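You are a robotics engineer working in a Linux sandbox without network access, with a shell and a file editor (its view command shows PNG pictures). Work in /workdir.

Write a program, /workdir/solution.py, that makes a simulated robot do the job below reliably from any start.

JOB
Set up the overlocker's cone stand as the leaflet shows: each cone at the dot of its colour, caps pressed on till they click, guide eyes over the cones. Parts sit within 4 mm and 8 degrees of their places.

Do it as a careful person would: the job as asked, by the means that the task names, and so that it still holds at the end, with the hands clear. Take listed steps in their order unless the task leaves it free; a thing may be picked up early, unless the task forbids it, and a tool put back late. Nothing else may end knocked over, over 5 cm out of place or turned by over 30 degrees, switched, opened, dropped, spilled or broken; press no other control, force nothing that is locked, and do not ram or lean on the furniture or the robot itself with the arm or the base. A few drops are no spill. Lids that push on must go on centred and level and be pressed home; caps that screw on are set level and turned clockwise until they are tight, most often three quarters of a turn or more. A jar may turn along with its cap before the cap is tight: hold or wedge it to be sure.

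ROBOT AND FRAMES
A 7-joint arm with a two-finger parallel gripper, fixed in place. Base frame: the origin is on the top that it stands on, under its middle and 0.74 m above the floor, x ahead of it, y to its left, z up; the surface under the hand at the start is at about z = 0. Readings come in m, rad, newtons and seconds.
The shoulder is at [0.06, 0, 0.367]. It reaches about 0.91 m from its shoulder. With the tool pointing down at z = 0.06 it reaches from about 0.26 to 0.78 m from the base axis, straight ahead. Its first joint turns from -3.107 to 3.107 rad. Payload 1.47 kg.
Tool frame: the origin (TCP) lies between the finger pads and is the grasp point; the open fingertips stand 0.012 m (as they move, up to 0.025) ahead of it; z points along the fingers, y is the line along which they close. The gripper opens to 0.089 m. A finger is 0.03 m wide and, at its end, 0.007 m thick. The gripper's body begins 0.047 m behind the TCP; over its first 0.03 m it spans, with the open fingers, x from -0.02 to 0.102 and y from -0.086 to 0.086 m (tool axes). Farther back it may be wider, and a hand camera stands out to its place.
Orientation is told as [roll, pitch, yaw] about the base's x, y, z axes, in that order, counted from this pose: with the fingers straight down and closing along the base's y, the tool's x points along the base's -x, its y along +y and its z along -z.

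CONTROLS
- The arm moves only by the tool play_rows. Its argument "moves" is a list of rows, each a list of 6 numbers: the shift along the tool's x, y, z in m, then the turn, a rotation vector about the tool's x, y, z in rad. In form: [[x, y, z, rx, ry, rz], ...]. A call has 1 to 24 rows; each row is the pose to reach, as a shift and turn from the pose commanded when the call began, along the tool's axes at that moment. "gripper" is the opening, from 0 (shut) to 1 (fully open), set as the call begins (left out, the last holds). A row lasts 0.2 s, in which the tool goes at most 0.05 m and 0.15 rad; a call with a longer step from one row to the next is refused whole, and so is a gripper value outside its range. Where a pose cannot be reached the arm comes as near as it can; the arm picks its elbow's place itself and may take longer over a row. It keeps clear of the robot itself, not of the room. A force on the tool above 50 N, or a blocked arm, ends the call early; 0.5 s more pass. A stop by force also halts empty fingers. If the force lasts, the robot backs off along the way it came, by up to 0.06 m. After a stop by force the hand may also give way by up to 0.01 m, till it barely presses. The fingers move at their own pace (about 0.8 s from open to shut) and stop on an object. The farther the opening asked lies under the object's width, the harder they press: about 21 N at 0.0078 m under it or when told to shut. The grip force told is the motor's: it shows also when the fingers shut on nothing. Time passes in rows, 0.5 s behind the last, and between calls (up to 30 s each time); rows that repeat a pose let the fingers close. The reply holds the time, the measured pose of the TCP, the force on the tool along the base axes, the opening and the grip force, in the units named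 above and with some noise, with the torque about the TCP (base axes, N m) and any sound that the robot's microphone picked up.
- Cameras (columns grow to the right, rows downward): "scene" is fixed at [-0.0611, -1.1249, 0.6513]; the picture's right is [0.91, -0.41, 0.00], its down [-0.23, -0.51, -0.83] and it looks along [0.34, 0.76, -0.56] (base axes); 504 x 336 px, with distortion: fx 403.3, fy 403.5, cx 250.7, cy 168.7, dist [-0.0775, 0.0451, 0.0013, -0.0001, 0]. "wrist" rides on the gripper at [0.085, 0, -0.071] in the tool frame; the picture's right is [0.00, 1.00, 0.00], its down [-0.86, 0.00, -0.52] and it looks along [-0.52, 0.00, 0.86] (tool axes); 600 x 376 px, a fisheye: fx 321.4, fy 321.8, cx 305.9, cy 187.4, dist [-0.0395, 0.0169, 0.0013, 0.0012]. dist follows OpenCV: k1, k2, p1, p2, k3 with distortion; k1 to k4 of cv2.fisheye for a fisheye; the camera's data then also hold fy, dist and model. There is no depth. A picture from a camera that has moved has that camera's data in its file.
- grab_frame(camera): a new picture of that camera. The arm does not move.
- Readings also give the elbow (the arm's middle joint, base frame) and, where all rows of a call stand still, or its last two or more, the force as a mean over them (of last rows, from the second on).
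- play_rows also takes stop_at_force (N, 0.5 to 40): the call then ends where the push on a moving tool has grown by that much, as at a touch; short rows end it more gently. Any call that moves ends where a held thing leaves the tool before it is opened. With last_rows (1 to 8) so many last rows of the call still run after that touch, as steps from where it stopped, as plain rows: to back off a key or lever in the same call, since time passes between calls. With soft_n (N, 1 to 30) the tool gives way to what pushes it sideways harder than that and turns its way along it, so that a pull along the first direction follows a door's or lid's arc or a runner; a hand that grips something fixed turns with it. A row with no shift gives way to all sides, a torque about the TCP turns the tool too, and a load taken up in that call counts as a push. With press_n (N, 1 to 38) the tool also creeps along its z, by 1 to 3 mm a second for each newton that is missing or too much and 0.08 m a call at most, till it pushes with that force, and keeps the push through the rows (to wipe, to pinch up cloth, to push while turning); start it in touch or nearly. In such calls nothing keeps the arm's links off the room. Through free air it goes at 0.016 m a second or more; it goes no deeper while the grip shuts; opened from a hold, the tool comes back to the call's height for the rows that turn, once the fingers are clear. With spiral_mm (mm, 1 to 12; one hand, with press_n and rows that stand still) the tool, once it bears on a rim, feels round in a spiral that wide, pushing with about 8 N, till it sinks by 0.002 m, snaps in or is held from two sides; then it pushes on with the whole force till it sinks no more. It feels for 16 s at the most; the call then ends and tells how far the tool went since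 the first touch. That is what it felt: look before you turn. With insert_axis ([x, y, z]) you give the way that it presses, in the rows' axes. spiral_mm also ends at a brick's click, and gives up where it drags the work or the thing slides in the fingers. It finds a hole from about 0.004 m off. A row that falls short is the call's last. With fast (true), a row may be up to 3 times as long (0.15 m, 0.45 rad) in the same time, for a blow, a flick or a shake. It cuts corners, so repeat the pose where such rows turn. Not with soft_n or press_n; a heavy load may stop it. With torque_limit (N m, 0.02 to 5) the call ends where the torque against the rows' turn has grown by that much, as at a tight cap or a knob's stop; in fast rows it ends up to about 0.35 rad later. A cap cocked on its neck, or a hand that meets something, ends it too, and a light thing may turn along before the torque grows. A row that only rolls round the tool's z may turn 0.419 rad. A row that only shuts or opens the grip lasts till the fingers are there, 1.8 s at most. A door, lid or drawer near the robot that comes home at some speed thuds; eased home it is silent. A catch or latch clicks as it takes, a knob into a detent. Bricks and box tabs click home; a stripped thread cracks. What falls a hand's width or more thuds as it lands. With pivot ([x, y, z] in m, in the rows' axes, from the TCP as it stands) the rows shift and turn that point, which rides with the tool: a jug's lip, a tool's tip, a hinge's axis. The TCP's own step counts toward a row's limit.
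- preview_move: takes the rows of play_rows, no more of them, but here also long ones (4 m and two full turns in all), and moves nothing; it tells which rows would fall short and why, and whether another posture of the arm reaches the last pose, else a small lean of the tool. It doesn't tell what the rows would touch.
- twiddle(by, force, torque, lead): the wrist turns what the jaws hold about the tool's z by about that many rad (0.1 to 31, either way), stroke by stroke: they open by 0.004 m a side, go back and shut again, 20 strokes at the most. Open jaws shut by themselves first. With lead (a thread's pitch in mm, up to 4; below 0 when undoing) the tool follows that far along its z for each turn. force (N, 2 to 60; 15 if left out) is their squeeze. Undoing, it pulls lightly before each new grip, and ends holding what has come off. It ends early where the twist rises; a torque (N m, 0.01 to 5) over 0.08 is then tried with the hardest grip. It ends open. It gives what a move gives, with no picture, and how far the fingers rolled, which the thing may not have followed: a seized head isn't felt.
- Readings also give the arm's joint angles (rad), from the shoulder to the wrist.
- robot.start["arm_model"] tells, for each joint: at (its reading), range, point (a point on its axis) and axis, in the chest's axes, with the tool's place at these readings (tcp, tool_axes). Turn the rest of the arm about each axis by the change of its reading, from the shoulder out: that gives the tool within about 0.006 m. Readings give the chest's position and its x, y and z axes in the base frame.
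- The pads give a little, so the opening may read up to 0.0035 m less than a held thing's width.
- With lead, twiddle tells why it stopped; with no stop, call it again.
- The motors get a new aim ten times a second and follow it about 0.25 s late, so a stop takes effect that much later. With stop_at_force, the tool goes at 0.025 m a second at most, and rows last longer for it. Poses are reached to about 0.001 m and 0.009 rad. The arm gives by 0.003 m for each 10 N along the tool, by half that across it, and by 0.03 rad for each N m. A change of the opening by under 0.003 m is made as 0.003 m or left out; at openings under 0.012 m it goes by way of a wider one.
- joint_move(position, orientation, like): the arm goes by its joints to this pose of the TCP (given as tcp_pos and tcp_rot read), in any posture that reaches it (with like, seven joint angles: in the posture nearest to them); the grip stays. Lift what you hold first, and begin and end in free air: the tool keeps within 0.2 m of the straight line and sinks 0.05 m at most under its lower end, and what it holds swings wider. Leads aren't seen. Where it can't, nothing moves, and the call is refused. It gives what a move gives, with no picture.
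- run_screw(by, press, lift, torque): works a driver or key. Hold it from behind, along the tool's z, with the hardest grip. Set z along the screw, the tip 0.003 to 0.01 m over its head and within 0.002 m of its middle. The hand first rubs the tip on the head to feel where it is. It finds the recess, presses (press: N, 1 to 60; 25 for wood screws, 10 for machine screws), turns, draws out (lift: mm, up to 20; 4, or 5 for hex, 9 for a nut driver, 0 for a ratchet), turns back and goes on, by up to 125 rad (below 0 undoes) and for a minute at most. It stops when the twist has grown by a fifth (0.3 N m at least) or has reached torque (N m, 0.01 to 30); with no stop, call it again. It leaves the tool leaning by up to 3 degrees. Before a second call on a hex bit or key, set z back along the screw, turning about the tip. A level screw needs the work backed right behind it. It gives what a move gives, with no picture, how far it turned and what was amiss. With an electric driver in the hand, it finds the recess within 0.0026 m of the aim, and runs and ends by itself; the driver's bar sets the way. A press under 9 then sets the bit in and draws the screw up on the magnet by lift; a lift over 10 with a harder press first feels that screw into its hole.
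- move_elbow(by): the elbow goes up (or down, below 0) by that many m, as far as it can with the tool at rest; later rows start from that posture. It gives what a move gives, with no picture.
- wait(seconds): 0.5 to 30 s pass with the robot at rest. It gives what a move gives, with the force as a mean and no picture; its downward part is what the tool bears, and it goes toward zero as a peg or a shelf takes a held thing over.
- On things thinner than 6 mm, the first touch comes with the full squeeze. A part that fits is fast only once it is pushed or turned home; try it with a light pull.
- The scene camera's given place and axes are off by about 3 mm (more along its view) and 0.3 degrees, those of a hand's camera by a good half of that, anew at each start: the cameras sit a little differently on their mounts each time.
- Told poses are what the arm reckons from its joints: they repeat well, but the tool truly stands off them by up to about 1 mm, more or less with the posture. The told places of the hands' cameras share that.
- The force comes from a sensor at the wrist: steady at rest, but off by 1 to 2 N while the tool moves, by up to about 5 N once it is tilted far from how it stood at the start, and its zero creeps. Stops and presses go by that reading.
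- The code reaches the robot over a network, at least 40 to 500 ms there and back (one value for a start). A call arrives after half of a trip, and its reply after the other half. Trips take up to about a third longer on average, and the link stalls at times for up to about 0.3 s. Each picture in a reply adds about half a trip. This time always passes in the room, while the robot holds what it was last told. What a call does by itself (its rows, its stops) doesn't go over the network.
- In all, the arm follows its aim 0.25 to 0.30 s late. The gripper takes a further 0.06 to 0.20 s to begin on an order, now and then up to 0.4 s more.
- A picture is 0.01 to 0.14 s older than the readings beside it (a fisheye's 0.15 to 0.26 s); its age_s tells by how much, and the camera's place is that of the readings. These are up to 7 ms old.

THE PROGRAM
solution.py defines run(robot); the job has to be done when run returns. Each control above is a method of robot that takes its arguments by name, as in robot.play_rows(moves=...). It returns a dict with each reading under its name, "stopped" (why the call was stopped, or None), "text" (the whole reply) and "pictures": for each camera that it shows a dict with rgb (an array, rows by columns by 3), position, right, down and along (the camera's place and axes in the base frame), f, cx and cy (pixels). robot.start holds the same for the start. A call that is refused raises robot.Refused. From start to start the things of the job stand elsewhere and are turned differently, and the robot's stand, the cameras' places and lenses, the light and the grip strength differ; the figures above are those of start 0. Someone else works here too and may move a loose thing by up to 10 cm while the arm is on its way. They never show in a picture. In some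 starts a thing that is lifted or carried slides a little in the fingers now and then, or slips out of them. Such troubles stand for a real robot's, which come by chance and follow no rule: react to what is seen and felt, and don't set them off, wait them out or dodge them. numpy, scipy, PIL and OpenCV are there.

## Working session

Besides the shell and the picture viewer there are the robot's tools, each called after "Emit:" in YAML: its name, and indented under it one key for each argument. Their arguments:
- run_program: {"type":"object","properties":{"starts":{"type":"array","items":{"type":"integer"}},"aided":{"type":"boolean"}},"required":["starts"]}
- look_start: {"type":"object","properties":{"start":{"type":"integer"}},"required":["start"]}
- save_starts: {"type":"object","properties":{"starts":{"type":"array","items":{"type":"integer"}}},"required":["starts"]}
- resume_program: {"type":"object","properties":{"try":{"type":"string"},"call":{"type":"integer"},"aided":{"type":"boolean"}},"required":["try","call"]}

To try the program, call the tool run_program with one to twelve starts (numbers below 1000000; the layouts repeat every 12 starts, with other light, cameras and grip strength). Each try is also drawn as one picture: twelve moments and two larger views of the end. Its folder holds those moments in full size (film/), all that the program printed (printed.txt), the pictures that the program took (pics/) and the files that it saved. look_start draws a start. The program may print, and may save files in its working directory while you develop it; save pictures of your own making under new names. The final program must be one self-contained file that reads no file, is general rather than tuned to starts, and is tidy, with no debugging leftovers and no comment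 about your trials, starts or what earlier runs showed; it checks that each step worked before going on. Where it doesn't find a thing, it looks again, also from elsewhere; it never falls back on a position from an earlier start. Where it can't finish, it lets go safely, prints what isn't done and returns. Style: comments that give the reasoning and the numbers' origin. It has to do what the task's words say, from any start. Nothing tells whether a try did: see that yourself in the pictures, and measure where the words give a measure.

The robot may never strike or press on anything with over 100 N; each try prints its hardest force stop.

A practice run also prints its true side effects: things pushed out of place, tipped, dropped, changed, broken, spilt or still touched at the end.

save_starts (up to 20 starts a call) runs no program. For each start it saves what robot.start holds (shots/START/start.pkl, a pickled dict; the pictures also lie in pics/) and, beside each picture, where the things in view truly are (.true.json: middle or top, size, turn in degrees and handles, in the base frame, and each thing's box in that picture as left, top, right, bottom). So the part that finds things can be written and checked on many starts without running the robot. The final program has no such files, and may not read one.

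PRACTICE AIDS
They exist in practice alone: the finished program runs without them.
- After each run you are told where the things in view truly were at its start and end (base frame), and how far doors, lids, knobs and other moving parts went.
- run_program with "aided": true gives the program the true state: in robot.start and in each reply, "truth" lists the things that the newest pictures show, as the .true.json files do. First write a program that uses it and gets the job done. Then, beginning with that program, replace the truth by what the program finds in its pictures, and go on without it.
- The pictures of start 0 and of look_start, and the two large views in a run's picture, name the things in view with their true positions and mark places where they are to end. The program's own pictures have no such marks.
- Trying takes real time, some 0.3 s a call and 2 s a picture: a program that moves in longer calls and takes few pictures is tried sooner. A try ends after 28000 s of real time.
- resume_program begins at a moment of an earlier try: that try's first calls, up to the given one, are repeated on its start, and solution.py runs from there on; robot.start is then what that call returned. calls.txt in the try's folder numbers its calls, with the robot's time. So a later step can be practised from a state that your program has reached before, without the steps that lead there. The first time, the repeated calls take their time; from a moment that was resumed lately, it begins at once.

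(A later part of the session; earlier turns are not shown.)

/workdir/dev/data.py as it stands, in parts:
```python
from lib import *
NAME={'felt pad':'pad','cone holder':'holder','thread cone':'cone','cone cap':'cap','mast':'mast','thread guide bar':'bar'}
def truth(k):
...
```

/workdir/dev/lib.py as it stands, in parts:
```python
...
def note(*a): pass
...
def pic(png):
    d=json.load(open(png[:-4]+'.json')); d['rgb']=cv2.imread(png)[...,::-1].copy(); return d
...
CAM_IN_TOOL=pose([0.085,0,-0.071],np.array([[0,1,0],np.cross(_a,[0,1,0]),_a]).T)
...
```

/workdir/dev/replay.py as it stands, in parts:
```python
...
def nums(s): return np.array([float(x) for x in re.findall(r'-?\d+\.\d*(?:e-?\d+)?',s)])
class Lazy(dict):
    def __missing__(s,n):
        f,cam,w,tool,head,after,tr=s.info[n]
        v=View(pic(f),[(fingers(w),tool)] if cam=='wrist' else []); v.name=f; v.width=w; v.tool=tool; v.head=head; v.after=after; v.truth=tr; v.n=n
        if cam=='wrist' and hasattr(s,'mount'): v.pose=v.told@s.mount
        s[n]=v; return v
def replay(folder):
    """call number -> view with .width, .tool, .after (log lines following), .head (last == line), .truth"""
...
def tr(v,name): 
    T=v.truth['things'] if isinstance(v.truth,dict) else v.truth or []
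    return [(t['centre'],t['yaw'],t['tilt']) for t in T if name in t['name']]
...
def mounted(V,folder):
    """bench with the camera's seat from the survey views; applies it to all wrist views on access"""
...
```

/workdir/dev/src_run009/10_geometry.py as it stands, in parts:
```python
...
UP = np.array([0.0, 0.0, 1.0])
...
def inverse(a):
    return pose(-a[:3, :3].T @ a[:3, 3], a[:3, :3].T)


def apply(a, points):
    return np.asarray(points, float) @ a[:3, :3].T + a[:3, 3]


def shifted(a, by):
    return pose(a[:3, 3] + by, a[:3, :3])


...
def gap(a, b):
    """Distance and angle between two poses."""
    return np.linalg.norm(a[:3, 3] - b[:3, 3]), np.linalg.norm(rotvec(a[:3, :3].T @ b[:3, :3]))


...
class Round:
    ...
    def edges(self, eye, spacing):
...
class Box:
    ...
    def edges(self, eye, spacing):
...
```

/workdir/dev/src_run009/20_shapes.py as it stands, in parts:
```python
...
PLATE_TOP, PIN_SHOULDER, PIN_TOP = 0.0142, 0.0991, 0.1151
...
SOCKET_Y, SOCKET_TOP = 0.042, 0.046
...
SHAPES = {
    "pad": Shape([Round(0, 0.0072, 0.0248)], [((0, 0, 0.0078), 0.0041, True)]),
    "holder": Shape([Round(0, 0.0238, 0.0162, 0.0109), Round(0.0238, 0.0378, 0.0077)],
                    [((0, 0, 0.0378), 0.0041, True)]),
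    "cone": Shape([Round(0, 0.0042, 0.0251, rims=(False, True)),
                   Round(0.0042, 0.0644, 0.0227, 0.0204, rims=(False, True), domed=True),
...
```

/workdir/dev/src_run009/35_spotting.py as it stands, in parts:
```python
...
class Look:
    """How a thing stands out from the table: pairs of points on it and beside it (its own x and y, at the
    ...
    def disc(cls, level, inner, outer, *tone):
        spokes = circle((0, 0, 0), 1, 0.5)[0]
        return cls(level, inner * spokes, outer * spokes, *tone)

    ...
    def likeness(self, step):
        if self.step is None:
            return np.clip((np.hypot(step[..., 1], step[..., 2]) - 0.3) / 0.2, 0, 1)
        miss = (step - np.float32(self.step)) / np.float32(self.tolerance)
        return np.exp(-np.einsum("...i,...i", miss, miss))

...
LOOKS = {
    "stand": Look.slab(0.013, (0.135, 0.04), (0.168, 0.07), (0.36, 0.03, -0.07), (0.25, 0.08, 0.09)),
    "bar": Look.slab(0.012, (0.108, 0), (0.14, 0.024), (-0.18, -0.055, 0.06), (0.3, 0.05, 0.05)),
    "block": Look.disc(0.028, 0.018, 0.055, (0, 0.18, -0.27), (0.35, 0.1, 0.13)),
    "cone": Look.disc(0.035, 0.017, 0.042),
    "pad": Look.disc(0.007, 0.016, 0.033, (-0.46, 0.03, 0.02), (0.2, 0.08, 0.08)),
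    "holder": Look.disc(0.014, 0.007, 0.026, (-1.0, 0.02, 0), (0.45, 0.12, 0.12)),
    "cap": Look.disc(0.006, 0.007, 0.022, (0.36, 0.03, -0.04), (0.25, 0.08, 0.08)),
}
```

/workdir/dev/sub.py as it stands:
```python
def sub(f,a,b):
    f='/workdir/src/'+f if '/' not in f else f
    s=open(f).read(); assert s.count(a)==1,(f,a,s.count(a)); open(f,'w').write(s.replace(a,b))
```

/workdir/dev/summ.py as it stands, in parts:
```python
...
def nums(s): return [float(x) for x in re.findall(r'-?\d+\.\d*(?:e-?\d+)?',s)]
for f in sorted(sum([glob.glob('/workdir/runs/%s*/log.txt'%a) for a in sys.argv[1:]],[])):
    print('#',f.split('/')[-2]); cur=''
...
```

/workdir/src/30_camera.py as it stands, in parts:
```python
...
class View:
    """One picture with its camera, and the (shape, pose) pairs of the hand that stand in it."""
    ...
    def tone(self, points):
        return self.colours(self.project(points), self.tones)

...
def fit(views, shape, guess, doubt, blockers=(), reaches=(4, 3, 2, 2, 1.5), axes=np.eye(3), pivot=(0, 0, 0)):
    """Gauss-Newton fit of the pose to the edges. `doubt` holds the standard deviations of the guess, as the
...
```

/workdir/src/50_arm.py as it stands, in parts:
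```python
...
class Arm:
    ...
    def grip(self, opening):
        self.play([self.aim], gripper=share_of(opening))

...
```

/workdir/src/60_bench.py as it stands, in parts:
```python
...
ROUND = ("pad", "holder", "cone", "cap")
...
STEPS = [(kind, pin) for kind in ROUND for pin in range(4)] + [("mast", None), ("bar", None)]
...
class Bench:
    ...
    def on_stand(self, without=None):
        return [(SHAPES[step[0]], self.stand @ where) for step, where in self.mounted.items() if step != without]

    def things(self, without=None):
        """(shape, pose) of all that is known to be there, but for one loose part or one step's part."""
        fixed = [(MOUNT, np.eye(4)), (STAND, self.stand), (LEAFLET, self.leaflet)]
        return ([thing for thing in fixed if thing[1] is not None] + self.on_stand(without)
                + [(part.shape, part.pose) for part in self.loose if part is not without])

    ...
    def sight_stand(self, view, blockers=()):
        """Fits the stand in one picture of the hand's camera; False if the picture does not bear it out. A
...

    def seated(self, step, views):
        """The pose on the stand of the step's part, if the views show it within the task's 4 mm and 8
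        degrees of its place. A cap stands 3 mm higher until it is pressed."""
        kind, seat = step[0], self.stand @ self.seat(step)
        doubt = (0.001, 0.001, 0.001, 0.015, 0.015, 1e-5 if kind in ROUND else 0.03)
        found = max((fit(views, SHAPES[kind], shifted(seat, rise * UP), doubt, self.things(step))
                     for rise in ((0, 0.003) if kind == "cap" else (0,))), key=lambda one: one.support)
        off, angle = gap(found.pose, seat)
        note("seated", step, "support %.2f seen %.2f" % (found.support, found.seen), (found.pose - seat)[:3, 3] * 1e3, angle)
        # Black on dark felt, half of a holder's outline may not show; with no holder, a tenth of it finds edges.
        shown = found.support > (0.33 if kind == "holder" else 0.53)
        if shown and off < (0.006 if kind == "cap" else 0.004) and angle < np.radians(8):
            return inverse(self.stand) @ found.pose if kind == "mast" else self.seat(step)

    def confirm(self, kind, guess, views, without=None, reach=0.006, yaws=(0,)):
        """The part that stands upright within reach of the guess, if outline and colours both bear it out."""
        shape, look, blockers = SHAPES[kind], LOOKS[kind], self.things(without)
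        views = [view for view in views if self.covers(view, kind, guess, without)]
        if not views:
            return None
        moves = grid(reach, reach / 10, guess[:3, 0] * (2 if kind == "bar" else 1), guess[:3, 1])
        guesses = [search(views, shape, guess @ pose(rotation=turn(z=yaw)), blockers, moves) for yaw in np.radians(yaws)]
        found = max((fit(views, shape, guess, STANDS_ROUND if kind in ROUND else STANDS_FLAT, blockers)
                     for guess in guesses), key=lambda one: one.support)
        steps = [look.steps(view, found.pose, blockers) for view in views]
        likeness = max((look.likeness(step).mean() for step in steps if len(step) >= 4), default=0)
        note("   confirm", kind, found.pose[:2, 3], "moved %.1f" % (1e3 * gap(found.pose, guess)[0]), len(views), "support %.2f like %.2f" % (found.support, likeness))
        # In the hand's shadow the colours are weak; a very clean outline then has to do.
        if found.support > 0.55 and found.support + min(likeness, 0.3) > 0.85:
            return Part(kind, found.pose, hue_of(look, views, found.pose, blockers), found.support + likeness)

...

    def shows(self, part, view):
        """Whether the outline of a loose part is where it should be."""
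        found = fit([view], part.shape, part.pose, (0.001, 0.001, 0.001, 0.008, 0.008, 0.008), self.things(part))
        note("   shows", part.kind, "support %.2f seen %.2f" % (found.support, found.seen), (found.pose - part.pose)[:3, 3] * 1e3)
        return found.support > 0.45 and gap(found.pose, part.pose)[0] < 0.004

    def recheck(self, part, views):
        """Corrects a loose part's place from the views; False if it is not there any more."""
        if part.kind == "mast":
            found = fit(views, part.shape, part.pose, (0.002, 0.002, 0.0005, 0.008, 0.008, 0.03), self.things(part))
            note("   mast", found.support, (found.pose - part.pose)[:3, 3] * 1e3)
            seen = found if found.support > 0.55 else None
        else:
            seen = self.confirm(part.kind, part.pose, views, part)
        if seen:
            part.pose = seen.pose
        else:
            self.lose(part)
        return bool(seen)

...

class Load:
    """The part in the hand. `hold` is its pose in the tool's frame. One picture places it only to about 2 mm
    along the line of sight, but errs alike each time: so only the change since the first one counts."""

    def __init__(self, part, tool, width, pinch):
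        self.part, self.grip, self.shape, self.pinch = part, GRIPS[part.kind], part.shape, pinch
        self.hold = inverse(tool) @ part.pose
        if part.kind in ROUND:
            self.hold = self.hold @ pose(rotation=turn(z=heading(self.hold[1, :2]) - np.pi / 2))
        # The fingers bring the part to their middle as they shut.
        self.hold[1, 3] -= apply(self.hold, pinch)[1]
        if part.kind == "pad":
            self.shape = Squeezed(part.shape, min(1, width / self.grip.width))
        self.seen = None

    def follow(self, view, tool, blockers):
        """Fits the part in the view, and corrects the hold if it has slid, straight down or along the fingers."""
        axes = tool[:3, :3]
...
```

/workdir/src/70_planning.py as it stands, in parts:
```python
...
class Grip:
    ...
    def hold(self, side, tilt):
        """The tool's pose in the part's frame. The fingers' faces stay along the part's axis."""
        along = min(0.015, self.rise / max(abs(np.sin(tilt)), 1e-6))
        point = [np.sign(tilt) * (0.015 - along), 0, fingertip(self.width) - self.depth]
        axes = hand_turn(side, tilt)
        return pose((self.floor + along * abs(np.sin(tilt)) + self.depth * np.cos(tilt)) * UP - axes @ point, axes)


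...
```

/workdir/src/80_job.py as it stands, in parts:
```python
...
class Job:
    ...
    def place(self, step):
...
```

View /workdir/runs/010_start4/film.png

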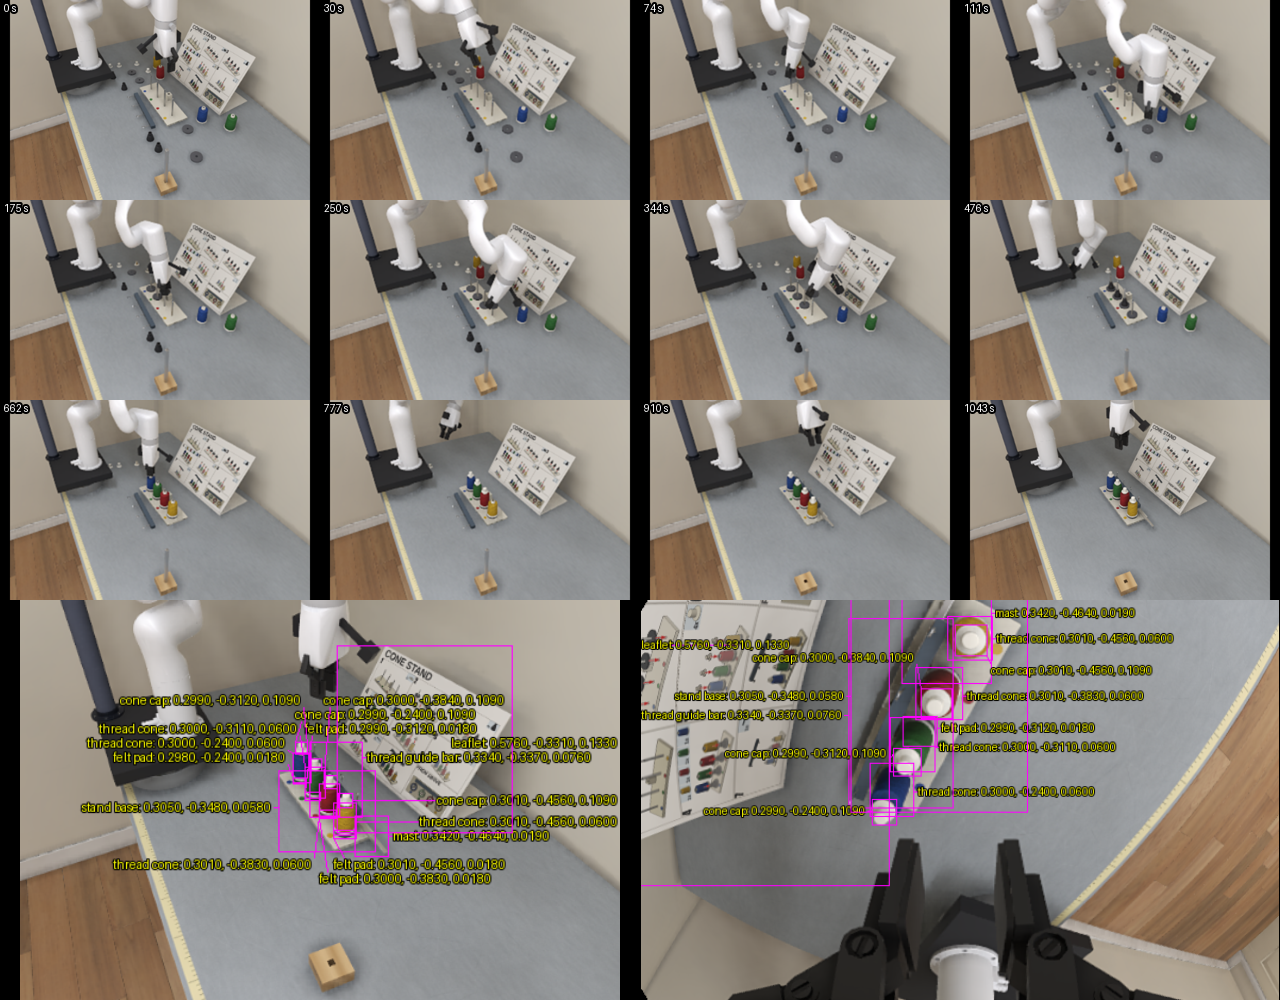

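```bash
cd /workdir/dev && cat > seg.sh <<'E'
#!/bin/sh
# seg.sh folder 'start regex' nth count [width]
n=$(grep -n "$2" /workdir/runs/$1/log.txt | sed -n "$3p" | cut -d: -f1)
sed -n "$n,$((n+$4))p" /workdir/runs/$1/log.txt | sed -E "s/ q \[[^]]*\]//; s/\{'every row is in reach': ''\}/ok/; s/play_rows/rows/; s/grab_frame \{'camera': '([a-z]*)'\}/pic \1/; s/\{'stop_at_force': ([0-9.]*)\}/feel\1/; s/: the force on the tool.*//; s/; the commanded pose is now the measured o[a-z]*//; s/the tool went since the first touch/went/; s/, /,/g; s/  */ /g" | grep -v "preview_move ok" | cut -c1-${5:-170}
E
chmod +x seg.sh; cat > t_slide.py <<'E'
from replay import *
NM={'pad':'felt pad','holder':'cone holder','cone':'thread cone','cap':'cone cap','mast':'mast','bar':'guide bar'}
for f in sorted(sum([glob.glob('/workdir/runs/%s*'%a) for a in sys.argv[1:]],[])):
    V=replay(f); out=[]
    for n,(fn,cam,w,tool,head,after,T) in V.info.items():
        if after and after[0].startswith('in hand') and T:
            kind=head.split()[2]; th=[t for t in (T['things'] if isinstance(T,dict) else T) if NM[kind] in t['name']]
            if not th: continue
            t=min(th,key=lambda t:np.linalg.norm(np.array(t['centre'])-tool[:3,3])); c=apply(inverse(tool),t['centre'])*1e3
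            if 'first' in after[0]: ref=c if np.linalg.norm(c)<110 else None; p0=tool[2,0]
            elif ref is not None and np.linalg.norm(c)<130 and (np.linalg.norm(c-ref)>1.8 or t['tilt']>2 or np.linalg.norm(nums(after[0])[3:])>2): out.append('%d %s tilt %.2f true %s t%d | fit %s'%(n,kind,p0,(c-ref).round(1),t['tilt'],nums(after[0]).round(1)))
    print(f[-10:],*out,sep='\n  ')
E
python3 t_slide.py 010; ./seg.sh 010_start4 '== fetch mast' 1 36; ./seg.sh 010_start6 '== fetch cone' 3 16; ./seg.sh 010_start6 '== fetch holder' 1 14
```

```text
010_start4
  196 pad tilt -0.34 true [-2.1  0.4 -1.2] t0 | fit [0.2 0.6 0.4 0.6 0.  1.5]
  480 mast tilt 0.20 true [-0.8 -0.2  0.1] t0 | fit [ 0.9  0.9  1.  -0.   0.   9.2]
  483 mast tilt 0.20 true [-0.6 -0.2 -0.2] t0 | fit [ 0.9  0.9  0.9 -0.   0.  17.6]
  486 mast tilt 0.20 true [-0.1 -0.5  0.2] t0 | fit [ 0.7  0.8  0.8 -0.   0.  17.6]
010_start5
  379 mast tilt -0.19 true [-0.6 -0.7  0.6] t0 | fit [0.8 0.9 0.8 0.7 0.  3.5]
010_start6
010_start7
  251 cone tilt 0.00 true [-0.   0.6  3.4] t0 | fit [ 0.8  0.5  0.9  0.  -0.   3.2]
== fetch mast [ 0.1131 -0.7426 0.006 ] [-1.499 0.7423 0.1933 -0.1454 -0.2 -0. ]
 469 pic wrist 
 mast 0.9405940594059405 [-1.5869 -0.8432 -0.0156]
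 470 rows 3 827.9 [0.1144,-0.7308,0.2431] [0.009,0.204,1.513] F [-0.1,0.7,-0.3] w 0.0239 0.1 
 471 pic wrist 
 shows mast support 0.89 seen 0.87 [0.7688 1.2633 1.1343]
 472 rows 13 feel4 831.6 [0.113,-0.7419,0.194] [0.009,0.206,1.512] F [-0.2,0.6,-0.2] w 0.0239 0.1 
 473 rows 2 {'gripper': 0.009} 833.2 [0.1131,-0.7417,0.1939] [0.007,0.205,1.511] F [-0.16,0.64,-0.3] w 0.0099 27.8 
 474 pic wrist 
in hand first: support 0.88 seen 0.45 [-3.767 -1.474 -0.6614] [ 0.0048 -0.0182 -0.0002]
 475 rows 7 835.6 [0.1131,-0.7414,0.2239] [0.009,0.205,1.511] F [-0.2,0.4,-0.5] w 0.0099 27.7 
 476 rows 5 837.4 [0.1147,-0.7297,0.2866] [0.012,0.197,1.513] F [-0.7,0.3,-0.6] w 0.0099 28.0 
 478 rows 18 842.3 [0.3426,-0.3443,0.2534] [0.004,0.208,1.573] F [-0.1,0.4,-0.2] w 0.0099 27.3 
 479 rows 2 843.4 [0.3426,-0.3443,0.2532] [0.005,0.206,1.573] F [-0.17,0.34,-0.23] w 0.0099 27.5 
== place mast [ 0.3424 -0.3467 0.0142] [-0.8848 0.4458 0.2021 -0.6827 -0.2051 0.0009] foot 0.014200098314768511
 480 pic wrist 
in hand: support 0.94 stay 0.93 loose 0.96 [-0. 0. 9.2]
 482 rows 5 845.8 [0.3426,-0.3432,0.2628] [0.005,0.206,1.573] F [-0.1,0.34,-0.15] w 0.0099 27.2 
== place mast [ 0.3424 -0.3467 0.0142] [-0.8822 0.4443 0.2111 -0.6853 -0.2051 0.0009] foot 0.014200098314768511
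 483 pic wrist 
in hand: support 0.90 stay 0.90 loose 0.92 [-0. 0. 17.6]
 485 rows 5 848.2 [0.3423,-0.3396,0.2791] [0.005,0.206,1.573] F [-0.03,0.58,-0.26] w 0.0099 28.4 
== place mast [ 0.3424 -0.3467 0.0142] [-0.877 0.4415 0.2284 -0.6904 -0.2051 0.0009] foot 0.014200098314768511
 486 pic wrist 
in hand: support 0.74 stay 0.80 loose 0.83 [-0. 0. 17.6]
sight stand support 0.94 seen 0.37 [ 0.4202 -0.821 0.2193 3.8606 4.3382 -0.1046]
pin off [ 0.3839 -0.8035 0.1608]
 487 rows 2 849.9 [0.3428,-0.34,0.2716] [0.004,0.206,1.573] F [-0.1,0.7,-0.1] w 0.0099 28.1 
 488 rows 18 feel3.0 854.2 [0.3436,-0.3405,0.2359] [0.004,0.208,1.573] F [0.2,0.5,-0.1] w 0.0099 27.7 
 489 rows 3 feel3.0 855.4 [0.3436,-0.3404,0.2338] [0.005,0.206,1.573] F [-0.2,0.8,0.7] w 0.0099 27.9 stopped in row 2
foot [-0.3641 -0.3264 5.4503]
 490 rows 2 {'gripper': 0.2} 857.0 [0.3435,-0.3404,0.2338] [0.005,0.206,1.573] F [-0.11,0.74,0.26] w 0.0179 0.1 
 491 rows 5 858.7 [0.3431,-0.3396,0.2943] [0.005,0.206,1.573] F [-0.23,0.69,0.54] w 0.0179 0.0 {'heard': 'thud'}
 492 pic wrist 
== fetch cone [ 0.4864 0.1021 -0. ] [ 0.2351 0.4384 0.0595 0.0267 0. -0. ]
 253 pic wrist 
 confirm cone [0.4859 0.1029] moved 0.9 1 support 0.93 like 0.75
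 confirm cone [0.4353 0.2262] moved 0.5 1 support 0.95 like 0.92
 254 rows 3 441.2 [0.4856,0.1027,0.1096] [-0.002,0.0,-2.88] F [0.1,0.1,-0.2] w 0.0571 0.0 
 255 pic wrist 
 shows cone support 0.90 seen 1.00 [-0.0856 0.1224 0.2448]
 256 rows 13 feel4 444.7 [0.4862,0.1025,0.0594] [-0.002,-0.001,-2.88] F [0.4,0.1,-0.1] w 0.0571 0.0 
 257 rows 2 {'gripper': 0.382} 446.1 [0.4858,0.1034,0.0597] [-0.002,0.0,-2.88] F [0.36,0.14,0.05] w 0.0429 17.5 
 258 pic wrist 
in hand first: support 0.83 seen 0.70 [ 0.42 0.7887 -0.7742] [-0.0002 -0.0037 0.0001]
 259 rows 5 447.7 [0.4854,0.1028,0.1238] [0.0,0.0,-2.88] F [0.3,-0.1,0.0] w 0.034 0.0 stopped in row 5: the held thing left the tool {'stopped in row 5': 'the held thing 
!! setback cone on pin 3 the part did not come up with the hand
 260 rows 2 {'gripper': 0.574} 449.1 [0.4858,0.103,0.1238] [-0.002,0.0,-2.88] F [0.24,-0.18,-0.02] w 0.0512 0.1 
 261 rows 4 450.6 [0.4851,0.1031,0.1739] [-0.002,0.0,-2.88] F [0.2,-0.1,-0.1] w 0.0512 0.2 
 263 rows 9 453.2 [0.4974,0.1057,0.3599] [0.0,0.0,-2.88] F [0.31,0.12,-0.09] w 0.0512 0.1 
== fetch holder [ 0.2791 0.0154 -0. ] [ 0.0692 0.2223 0.0544 -0.0692 0.35 -0. ]
 108 pic wrist 
 confirm holder [0.2792 0.0157] moved 0.3 1 support 0.87 like 0.70
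 confirm holder [ 0.2525 -0.0664] moved 0.5 1 support 0.86 like 0.51
 confirm cap [0.2049 0.1168] moved 0.6 1 support 0.76 like 0.47
 109 rows 3 204.7 [0.2989,0.015,0.1009] [-0.003,-0.353,-3.138] F [0.1,0.1,0.1] w 0.03 0.1 
 110 pic wrist 
 shows holder support 0.84 seen 1.00 [-0.7808 0.0462 -0.736 ]
 111 rows 13 feel4 208.1 [0.2811,0.0152,0.0542] [-0.004,-0.354,-3.138] F [0.2,0.2,-0.1] w 0.03 0.1 
 112 rows 2 {'gripper': 0.072} 209.5 [0.2811,0.0152,0.0543] [-0.004,-0.354,-3.138] F [0.24,0.09,-0.12] w 0.0056 0.1 
 113 rows 2 {'gripper': 0.331} 210.9 [0.2811,0.0152,0.0542] [-0.004,-0.354,-3.138] F [0.23,0.09,-0.11] w 0.0297 0.1 
 114 rows 7 213.0 [0.3158,0.0152,0.1522] [-0.004,-0.354,-3.138] F [0.0,0.4,-0.1] w 0.0297 0.0 
!! setback holder on pin 1 the fingers did not shut on the part
 116 rows 14 216.6 [0.5098,0.0278,0.3586] [0.0,-0.005,3.142] F [0.76,0.24,-0.21] w 0.0297 0.1 
```

```bash
cd /workdir/dev && ./seg.sh 010_start4 '== fetch pad' 4 44 | tail -34;  ./seg.sh 010_start4 '== place pad' 5 22
```

```text
 95 rows 2 {'gripper': 0.454} 202.0 [0.2714,-0.0369,0.029] [0.0,-0.352,2.882] F [-0.01,0.22,1.37] w 0.0421 5.3 
 96 pic wrist 
in hand first: support 0.81 seen 0.79 [ 1.1522 -0.3706 -1.953 ] [ 0.0093 0.0224 -0.005 ]
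 97 rows 5 204.1 [0.291,-0.0421,0.0891] [0.0,-0.352,2.88] F [-0.2,0.1,0.1] w 0.0421 4.8 
 99 rows 18 209.0 [0.2992,-0.4559,0.1643] [0.002,-0.353,2.093] F [-0.3,0.0,-0.3] w 0.0421 5.0 
 100 rows 2 210.1 [0.299,-0.4558,0.1638] [0.004,-0.353,2.094] F [-0.1,0.1,-0.21] w 0.0421 4.8 
== place pad [ 0.3001 -0.4575 0.0142] [-1.0876 0.5149 0.0732 0.0414 0.352 0. ] foot 0.04420009110532068
 101 pic wrist 
in hand: support 0.74 stay 0.74 loose 0.69 [0. 0. 0.]
sight stand support 0.90 seen 0.57 [-0.3747 1.1751 0.5687 2.4698 -0.7427 0.576 ]
pin off [-0.3326 0.8927 0.4544]
 102 rows 2 211.8 [0.2994,-0.4545,0.1557] [0.004,-0.353,2.094] F [-0.1,0.3,-0.1] w 0.0421 5.2 
 103 rows 18 feel3.0 214.4 [0.2991,-0.4552,0.1419] [0.004,-0.353,2.094] F [-0.3,-0.2,0.0] w 0.0421 4.5 stopped in row 10
foot [ 0.0856 -0.1525 68.697 ]
 104 rows 6 feel3.0 216.3 [0.2992,-0.4554,0.1374] [0.004,-0.353,2.094] F [0.0,-0.1,0.0] w 0.0421 4.7 
 105 rows 9 feel3.0 218.4 [0.299,-0.4552,0.1279] [0.005,-0.353,2.093] F [-0.5,0.0,-0.2] w 0.0421 5.2 stopped in row 7
foot [-0.039 -0.1666 54.6971]
 106 rows 6 feel3.0 219.9 [0.2989,-0.4556,0.1272] [0.005,-0.353,2.093] F [-0.7,0.1,0.5] w 0.0421 4.9 stopped in row 4
 107 rows 4 {'press_n': 5,'spiral_mm': 4} 224.4 [0.2984,-0.4553,0.1211] [0.019,-0.354,2.082] F [-2.43,-1.27,3.97] w 0.0424 7.2 stopped in row 4: it sank and bears again,o
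spiral [-0.9945 -0.433 47.8996]
 108 rows 12 feel3.0 225.5 [0.2984,-0.4554,0.1208] [0.019,-0.353,2.082] F [0.1,0.0,-0.4] w 0.0424 6.5 stopped in row 2
foot [-0.9803 -0.5583 47.6013]
 109 rows 6 feel3.0 226.8 [0.2984,-0.4554,0.1206] [0.019,-0.353,2.082] F [0.1,0.3,-0.3] w 0.0424 6.5 stopped in row 3
 110 rows 4 {'press_n': 5,'spiral_mm': 4} 233.3 [0.2977,-0.4553,0.0993] [0.001,-0.34,2.089] F [-0.3,0.52,3.55] w 0.0432 9.9 stopped in row 4: it sank and bears again,or i
spiral [-1.066 -0.5441 26.1213]
 111 rows 7 feel3.0 234.5 [0.2977,-0.4553,0.0972] [0.001,-0.34,2.089] F [0.0,0.1,-0.1] w 0.0421 7.5 stopped in row 3
foot [-1.066 -0.5441 24.0213]
 112 rows 6 feel3.0 235.8 [0.2977,-0.4553,0.0969] [0.001,-0.34,2.089] F [0.1,-0.1,-0.3] w 0.0424 7.8 stopped in row 3
peck [-1.066 -0.5441 0. ] 0.0
 113 rows 3 237.2 [0.298,-0.4556,0.0981] [0.002,-0.352,2.098] F [-1.7,-2.0,-2.2] w 0.0429 9.2 
 114 rows 4 feel3.0 238.4 [0.298,-0.4558,0.0993] [0.0,-0.352,2.1] F [-1.7,-0.1,-0.4] w 0.0424 8.0 stopped in row 3
peck [-0.8987 -0.7192 0. ] 2.3999999999999995
 115 rows 3 239.7 [0.2985,-0.4556,0.0998] [0.002,-0.355,2.096] F [-5.1,-0.5,0.4] w 0.0429 8.5 
 116 rows 5 feel3.0 241.0 [0.2988,-0.4558,0.0995] [0.007,-0.355,2.093] F [-2.6,-0.3,-0.1] w 0.0424 7.2 stopped in row 3
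== place pad [ 0.3 -0.4573 0.0142] [-1.0876 0.5148 0.0732 0.0409 0.352 0. ] foot 0.04420009110532068
 196 pic wrist 
in hand: support 0.25 stay 0.60 loose 0.36 [0.5516 0. 1.5019]
sight stand support 0.93 seen 0.57 [0.6223 2.9334 0.3744 2.4113 0.1525 6.3608]
pin off [1.3016 2.7431 0.2413]
 197 rows 2 345.8 [0.3003,-0.4535,0.1565] [0.0,-0.354,2.093] F [-0.1,0.3,-0.7] w 0.0416 5.3 
 198 rows 18 feel3.0 350.1 [0.3004,-0.4543,0.1249] [0.002,-0.354,2.093] F [-1.1,0.0,-0.2] w 0.0416 5.5 stopped in row 18
foot [-0.1608 -1.1967 51.6952]
 199 rows 6 feel3.0 351.6 [0.3005,-0.4542,0.1251] [0.002,-0.354,2.093] F [-1.1,-0.3,-0.2] w 0.0416 4.7 stopped in row 4
 200 rows 4 {'press_n': 5,'spiral_mm': 4} 361.5 [0.3,-0.4548,0.0667] [-0.012,-0.349,2.098] F [-0.64,0.37,1.31] w 0.0421 5.8 {'went': [-0.0003,-0.0001,-0.0579]}
spiral [-0.158 -1.631 -6.4944]
 201 rows 2 {'gripper': 0.646} 363.5 [0.3,-0.4547,0.0668] [-0.012,-0.349,2.098] F [-0.34,0.48,0.09] w 0.0572 0.1 
 202 rows 7 365.6 [0.3005,-0.4543,0.162] [-0.012,-0.349,2.098] F [-0.43,0.57,-0.08] w 0.0572 0.0 
 203 pic wrist 
sight stand support 0.91 seen 0.68 [-0.0604 -0.2106 0.4127 0.9486 -1.531 0.562 ]
seated ('pad',3) support 0.85 seen 0.71 [-0.1041 0.3122 -0.6231] 0.022577054964887874
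 205 rows 11 {'gripper': 0.331} 369.6 [0.2081,-0.2034,0.1434] [0.003,-0.5,2.098] F [-0.17,0.68,-0.61] w 0.0291 0.1 
== fetch holder [ 0.183 -0.1578 -0. ] [-0.9117 0.2044 0.0549 -0.1355 0.5 -0. ]
 206 pic wrist 
 confirm holder [ 0.1828 -0.1567] moved 1.2 1 support 0.86 like 0.57
 207 rows 3 371.3 [0.1963,-0.1807,0.0982] [0.005,-0.504,2.089] F [-0.4,0.6,-0.3] w 0.0291 0.0 
 208 pic wrist 
```

```bash
cd /workdir/dev && ./seg.sh 009_start2 '== fetch pad' 3 14 200 | tail -9; python3 - <<'E'
from replay import *
V=replay('010_start6')
for n in (110,)+tuple(k for k in V.info if 110<k<125 and V.info[k][6]): print(n,[x for x in tr(V[n],'holder')])
V=replay('009_start2'); ns=[k for k in V.info if 60<k<90 and V.info[k][6]]
for n in ns: print(n,tr(V[n],'pad'))
T=V[ns[0]].truth; print(type(T), (T['things'] if isinstance(T,dict) else T)[0])
E
```

```text
 64 rows 13 feel4 121.2 [0.703,-0.2856,0.024] [0.0,0.004,-3.141] F [0.0,-0.2,0.1] w 0.0635 0.0 
 65 rows 2 {'gripper': 0.454} 123.3 [0.7035,-0.2861,0.0254] [0.003,-0.005,-3.142] F [-0.42,0.27,1.66] w 0.0423 5.3 
 66 pic wrist 
in hand first: support 0.77 seen 0.75 [-1.2576 0.8186 2.1497] [ 0.0057 -0.0507 0.0039]
 67 rows 5 125.5 [0.703,-0.2859,0.0884] [0.003,-0.003,-3.142] F [0.2,-0.1,0.0] w 0.0423 5.2 
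 69 rows 13 128.2 [0.6505,-0.2208,0.2004] [0.007,-0.003,3.042] F [0.1,0.2,-0.2] w 0.04 0.0 stopped in row 6: the held thing left the tool {'heard': 'thud','stopped in row 6': 'the held thing left the 
!! setback pad on pin 3 the arm stopped on its way
 70 rows 2 {'gripper': 0.646} 129.8 [0.6507,-0.2212,0.2007] [0.007,-0.003,3.04] F [0.13,-0.02,0.07] w 0.0571 0.0 
 71 rows 4 131.4 [0.6505,-0.2207,0.2507] [0.007,-0.003,3.04] F [0.1,0.1,0.0] w 0.0571 0.0 
110 [([0.253, -0.066, 0.019], -16.0, 0), ([0.565, -0.387, 0.019], -48.0, 0), ([0.28, 0.016, 0.019], -45.0, 0), ([0.679, -0.356, 0.019], -26.0, 0)]
121 [([0.253, -0.066, 0.019], -16.0, 0), ([0.565, -0.387, 0.019], -48.0, 0), ([0.341, -0.003, 0.019], -45.0, 0), ([0.679, -0.356, 0.019], -26.0, 0)]
62 [([0.452, -0.031, 0.018], -35.0, 0), ([0.503, -0.082, 0.018], -60.0, 0), ([0.327, 0.117, 0.004], -70.0, 0), ([0.704, -0.286, 0.004], -57.0, 0)]
66 [([0.452, -0.031, 0.018], -35.0, 0), ([0.503, -0.082, 0.018], -60.0, 0), ([0.327, 0.117, 0.004], -70.0, 0), ([0.704, -0.287, 0.004], -56.0, 0)]
77 [([0.452, -0.031, 0.018], -35.0, 0), ([0.503, -0.082, 0.018], -60.0, 0), ([0.327, 0.117, 0.004], -70.0, 0), ([0.695, -0.279, 0.004], -75.0, 0)]
82 [([0.452, -0.031, 0.018], -35.0, 0), ([0.503, -0.082, 0.018], -60.0, 0), ([0.327, 0.117, 0.004], -70.0, 0), ([0.695, -0.279, 0.004], -75.0, 0)]
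86 [([0.452, -0.031, 0.018], -35.0, 0), ([0.503, -0.082, 0.018], -60.0, 0), ([0.327, 0.117, 0.004], -70.0, 0), ([0.695, -0.279, 0.004], -75.0, 0)]
<class 'list'> {'name': 'felt pad', 'centre': [0.452, -0.031, 0.018], 'size': [0.05, 0.05, 0.008], 'yaw': -35.0, 'tilt': 0, 'foot_top_z': [0.014, 0.022]}
```

```bash
cd /workdir/dev && python3 - <<'E'
from sub import sub
s=open('/workdir/src/60_bench.py').read()
i=s.index('class Load:')
s=s[:i]+'''class Load:
    """The part in the hand; `hold` is its pose in the tool's frame."""

    def __init__(self, part, tool, grip):
        self.part, self.grip, self.hold = part, grip, inverse(tool) @ part.pose
        # The fingers bring the part to their middle as they shut.
        self.hold[1, 3] -= apply(self.hold, (grip.floor + grip.depth) * UP)[1]


'''
i=s.index('    def shows(self, part, view):'); j=s.index('    def recheck(self, part, views):')
s=s[:i]+s[j:]
i=s.index('    def seated(self, step, views):'); j=s.index('    def confirm(')
s=s[:i]+'''    def seated(self, step, views):
        """The pose on the stand of the step's part, if the views show it within the task's 4 mm and 8
        degrees of its place. A cap stands 3 mm higher until it is pressed."""
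        (kind, pin), seat, blockers = step, self.stand @ self.seat(step), self.things(step)
        doubt = (0.001, 0.001, 0.001) + ((0.008, 0.008, 1e-5) if kind in ROUND else (0.015, 0.015, 0.02))
        found = max((fit(views, SHAPES[kind], shifted(seat, rise * UP), doubt, blockers)
                     for rise in ((0, 0.003) if kind == "cap" else (0,))), key=lambda one: one.support)
        off, angle = gap(found.pose, seat)
        # Black on dark felt, half of a holder's outline may not show; with no holder, a tenth of it finds edges.
        shown = found.support > (0.33 if kind == "holder" else 0.53)
        # Among the stand's own edges, those of a cone or of the thin mast can be found by chance. So the cone
        # has to show its colour too, and the socket must not show its dark hole.
        if kind in ("cone", "mast"):
            look = LOOKS["cone" if kind == "cone" else "socket"]
            steps = np.vstack([look.steps(view, seat * [[1], [1], [1], [1]] if kind == "cone" else shifted(seat, -PLATE_TOP * UP), blockers) for view in views])
            note("   tone", len(steps), np.median(steps, 0) if len(steps) else None, look.likeness(steps).mean() if len(steps) else None)
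        note("seated", step, "support %.2f seen %.2f" % (found.support, found.seen), (found.pose - seat)[:3, 3] * 1e3, angle)
        if shown and off < (0.006 if kind == "cap" else 0.004) and angle < np.radians(8):
            return inverse(self.stand) @ found.pose if kind == "mast" else self.seat(step)

'''+s[j:]
open('/workdir/src/60_bench.py','w').write(s)
sub('35_spotting.py','''    "cap": Look.disc''','''    "socket": Look.disc(SOCKET_TOP, 0.002, 0.009, (-1.0, 0, 0), (0.6, 0.3, 0.3)),
    "cap": Look.disc''')
E
cat > t_seat.py <<'E'
from replay import *
import builtins
G=globals()
import lib
def state(V,folder):
    """yields (n, view, bench) with the mounted steps as logged"""
    b=mounted(V,folder); done=[]
    for n,(fn,cam,w,tool,head,after,T) in V.info.items():
        yield n,b,after,head
for folder in sys.argv[1:]:
    V=replay(folder); b=mounted(V,folder); out=[]; lib.note=lambda *a: out.append(a)
    for n,(fn,cam,w,tool,head,after,T) in V.info.items():
        if cam!='wrist' or not T: continue
        mine=[l for l in after if l.startswith('seated') or l.startswith('sight stand')]
        if not mine or any(l.startswith('in hand') for l in after): continue
        # mounted from truth where possible
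        for l in after:
            m=re.match(r"seated \('(\w+)', (\w+)\)",l)
            if m and (m[1],eval(m[2])) not in b.mounted and m[1] in('pad','holder','cone','cap','mast','bar'): pend=(m[1],eval(m[2])); break
        else: pend=None
        if not any(k[0]=='holder' and k[1]==3 for k in b.mounted):
            if pend: b.mounted[pend]=b.seat(pend)
            continue
        v=V[n]; b.sight_stand(v)
        tests=[pend] if pend and pend[0] in('cone','mast') else []
        nxt=[s for s in STEPS if s not in b.mounted and s!=pend and s[0] in('cone','mast')]
        tests+= [s for s in nxt[:1] if s[0]=='cone' or ('cap',1) in b.mounted]
        for s in tests:
            seat=b.stand@b.seat(s); c=apply(seat,SHAPES[s[0]].centre)
            there=any(np.linalg.norm(np.array(t[0])-c)<0.008 for t in tr(v,'thread cone' if s[0]=='cone' else 'mast'))
            out.clear(); b.seated(s,[v]); tone=[o for o in out if 'tone' in o[0]][0]
            print(folder[-3:],n,s[0],'THERE' if there else 'absent',out[-1][2],tone[1],None if tone[2] is None else tone[2].round(2),None if tone[3] is None else round(float(tone[3]),2))
        if pend: b.mounted[pend]=b.seat(pend)
E
(python3 t_seat.py 010_start4 010_start5 009_start2 > o1.txt 2>&1 & python3 t_seat.py 010_start6 010_start7 > o2.txt 2>&1; wait); cat o1.txt o2.txt | sort -k3,4 | cut -c1-100
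```

```text
                                       ~^^^^^^^^
                                   ~~~~~~^^^^^^^^^^^^^^^^^^^^^^^^^^^^^^^^^^^^^^^^^^^^^^^^
                        ~~~~~~~^^^^^^^^^^
                     ~~~~~~^^^^^^^^^^^^^^^^^^^^^^^^^^^^^^^^^^^^^^^^^^^^
                ~~~~~^^^^^^^^^^^^^^^^^^^^^
                ~~~~~~~^^^^^^^^^^^^^^^^^^^^^^^^^^^^^^
    ~~~~~~~~~~~~^^^^^^^^^^^^^^^^^^^^^^^^
    outlines = [Outline(view, shape, guess, blockers) for view in views]
    to_centre = apply(where, shape.centre) - points
rt2 217 cone THERE support 0.94 seen 0.89 11 [-0.79 -0.25  0.48] 0.82
rt2 235 cone THERE support 0.89 seen 0.91 12 [-0.73 -0.51 -0.49] 0.84
rt2 256 cone THERE support 0.93 seen 0.89 10 [-0.82  0.95  0.05] 1.0
rt2 275 cone THERE support 0.96 seen 0.89 10 [-0.61  0.21 -1.01] 1.0
rt4 301 cone THERE support 0.90 seen 0.90 11 [-0.79 -0.3   0.53] 0.82
rt4 319 cone THERE support 0.86 seen 0.89 10 [-0.75 -0.49 -0.41] 0.94
rt4 341 cone THERE support 0.91 seen 0.89 10 [-0.77  0.89  0.05] 1.0
rt4 360 cone THERE support 0.90 seen 0.90 10 [-0.64  0.2  -0.91] 1.0
rt5 200 cone THERE support 0.88 seen 0.87 10 [-0.98 -0.26  0.5 ] 1.0
rt5 219 cone THERE support 0.86 seen 0.88 10 [-0.8  -0.47 -0.47] 1.0
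rt5 238 cone THERE support 0.87 seen 0.90 10 [-1.02  0.86 -0.  ] 1.0
rt5 257 cone THERE support 0.96 seen 0.92 11 [-0.33  0.21 -0.98] 0.73
rt6 228 cone THERE support 0.88 seen 0.89 11 [-0.83 -0.25  0.51] 0.82
rt6 247 cone THERE support 0.85 seen 0.92 12 [-0.85 -0.58 -0.48] 1.0
rt6 292 cone THERE support 0.86 seen 0.88 10 [-0.69  0.2  -0.97] 1.0
rt2 217 cone absent support 0.39 seen 0.87 10 [-0.93  0.    0.02] 0.0
rt2 235 cone absent support 0.41 seen 0.87 11 [-1.06  0.    0.01] 0.0
rt2 256 cone absent support 0.43 seen 0.87 7 [-0.93  0.01  0.03] 0.0
rt4 301 cone absent support 0.37 seen 0.91 11 [-0.7  -0.01  0.03] 0.0
rt4 319 cone absent support 0.44 seen 0.93 12 [-0.97 -0.02  0.07] 0.0
rt4 341 cone absent support 0.39 seen 0.88 8 [-0.73 -0.01  0.02] 0.0
rt5 200 cone absent support 0.26 seen 0.88 11 [ 0.1   0.01 -0.01] 0.0
rt5 219 cone absent support 0.25 seen 0.84 11 [-0.05  0.02 -0.01] 0.0
rt5 238 cone absent support 0.28 seen 0.67 9 [-0.01  0.01 -0.  ] 0.11
rt6 228 cone absent support 0.33 seen 0.85 11 [-0.77 -0.02  0.01] 0.02
rt6 247 cone absent support 0.45 seen 0.86 10 [-1.06 -0.    0.04] 0.0
rt6 272 cone absent support 0.51 seen 0.92 10 [-0.96 -0.01  0.01] 0.0
rt6 272 cone absent support 0.69 seen 0.94 12 [-0.94 -0.02  0.07] 0.0
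    return np.asarray(points, float) @ a[:3, :3].T + a[:3, 3]
  File "/workdir/dev/t_seat.py", line 11, in <module>
  File "/workdir/src/30_camera.py", line 145, in search
  File "/workdir/src/10_geometry.py", line 209, in hidden
  File "/workdir/src/10_geometry.py", line 26, in apply
  File "/workdir/dev/replay.py", line 43, in mounted
  File "/workdir/src/60_bench.py", line 77, in find_stand
  File "/workdir/src/30_camera.py", line 82, in shows
  File "/workdir/src/30_camera.py", line 96, in __init__
rt2 391 mast THERE support 0.82 seen 0.83 0 None None
rt5 385 mast THERE support 0.87 seen 0.83 0 None None
rt6 418 mast THERE support 0.79 seen 1.00 0 None None
rt2 339 mast absent support 0.40 seen 0.64 0 None None
rt2 365 mast absent support 0.19 seen 0.55 0 None None
rt4 431 mast absent support 0.30 seen 0.62 0 None None
rt4 459 mast absent support 0.21 seen 0.72 0 None None
rt4 492 mast absent support 0.51 seen 0.82 0 None None
rt5 331 mast absent support 0.39 seen 0.83 0 None None
rt5 356 mast absent support 0.14 seen 0.82 0 None None
rt6 363 mast absent support 0.22 seen 0.65 0 None None
rt6 390 mast absent support 0.20 seen 0.45 0 None None
    b.find_stand([V[n] for n in ns[:2]])
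TypeError: 'NoneType' object is not subscriptable
    V=replay(folder); b=mounted(V,folder); out=[]; lib.note=lambda *a: out.append(a)
Traceback (most recent call last):
```

```bash
cd /workdir/dev && python3 - <<'E'
from sub import sub
sub('/workdir/dev/replay.py',"        v=View(pic(f),","        if tool is None and cam=='wrist': tool=View(pic(f)).told@inverse(CAM_IN_TOOL)\n        v=View(pic(f),")
sub('60_bench.py','''shifted(seat, -PLATE_TOP * UP), blockers) for''','''shifted(seat, -PLATE_TOP * UP), self.on_stand(step)) for''')
E
(python3 t_seat.py 010_start4 010_start5 009_start2 > o1.txt 2>&1 & python3 t_seat.py 010_start6 010_start7 > o2.txt 2>&1; wait); cat o1.txt o2.txt | grep -v "cone THERE" | sort -k3,4 | cut -c1-100 | tail -24
```

```text
rt5 219 cone absent support 0.25 seen 0.84 12 [-0.11  0.02 -0.01] 0.0
rt5 238 cone absent support 0.28 seen 0.67 10 [ 0.03  0.01 -0.01] 0.1
rt6 228 cone absent support 0.33 seen 0.85 12 [-0.54 -0.02  0.01] 0.02
rt6 247 cone absent support 0.45 seen 0.86 12 [-0.95 -0.    0.03] 0.0
rt6 272 cone absent support 0.51 seen 0.92 10 [-0.96 -0.01  0.01] 0.0
rt6 272 cone absent support 0.69 seen 0.94 12 [-0.94 -0.02  0.07] 0.0
rt7 199 cone absent support 0.36 seen 0.89 11 [-0.18 -0.    0.02] 0.0
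rt7 217 cone absent support 0.45 seen 0.89 12 [-0.86  0.    0.02] 0.0
rt7 239 cone absent support 0.34 seen 0.90 9 [-0.58 -0.    0.02] 0.0
rt2 391 mast THERE support 0.82 seen 0.83 12 [ 0.01  0.01 -0.01] 0.06
rt5 385 mast THERE support 0.87 seen 0.83 12 [-0.06  0.01 -0.02] 0.1
rt6 418 mast THERE support 0.79 seen 1.00 12 [-0.1   0.    0.02] 0.13
rt7 386 mast THERE support 0.64 seen 1.00 12 [-0.18 -0.    0.02] 0.14
rt2 339 mast absent support 0.40 seen 0.64 12 [-0.98  0.04 -0.02] 0.96
rt2 365 mast absent support 0.19 seen 0.55 12 [-1.27  0.07 -0.1 ] 0.71
rt4 431 mast absent support 0.30 seen 0.62 12 [-1.16 -0.02  0.02] 0.9
rt4 459 mast absent support 0.21 seen 0.72 12 [-0.89 -0.03  0.01] 0.91
rt4 492 mast absent support 0.51 seen 0.82 12 [-1.61 -0.01 -0.09] 0.39
rt5 331 mast absent support 0.39 seen 0.83 12 [-1.27  0.04 -0.1 ] 0.48
rt5 356 mast absent support 0.14 seen 0.82 12 [-0.91  0.02 -0.03] 0.95
rt6 363 mast absent support 0.22 seen 0.65 12 [-1.12  0.02 -0.02] 0.92
rt6 390 mast absent support 0.20 seen 0.45 12 [-1.22  0.01 -0.02] 0.85
rt7 325 mast absent support 0.35 seen 0.61 12 [-1.15  0.02 -0.03] 0.91
rt7 353 mast absent support 0.19 seen 0.60 12 [-0.97 -0.   -0.  ] 0.98
```

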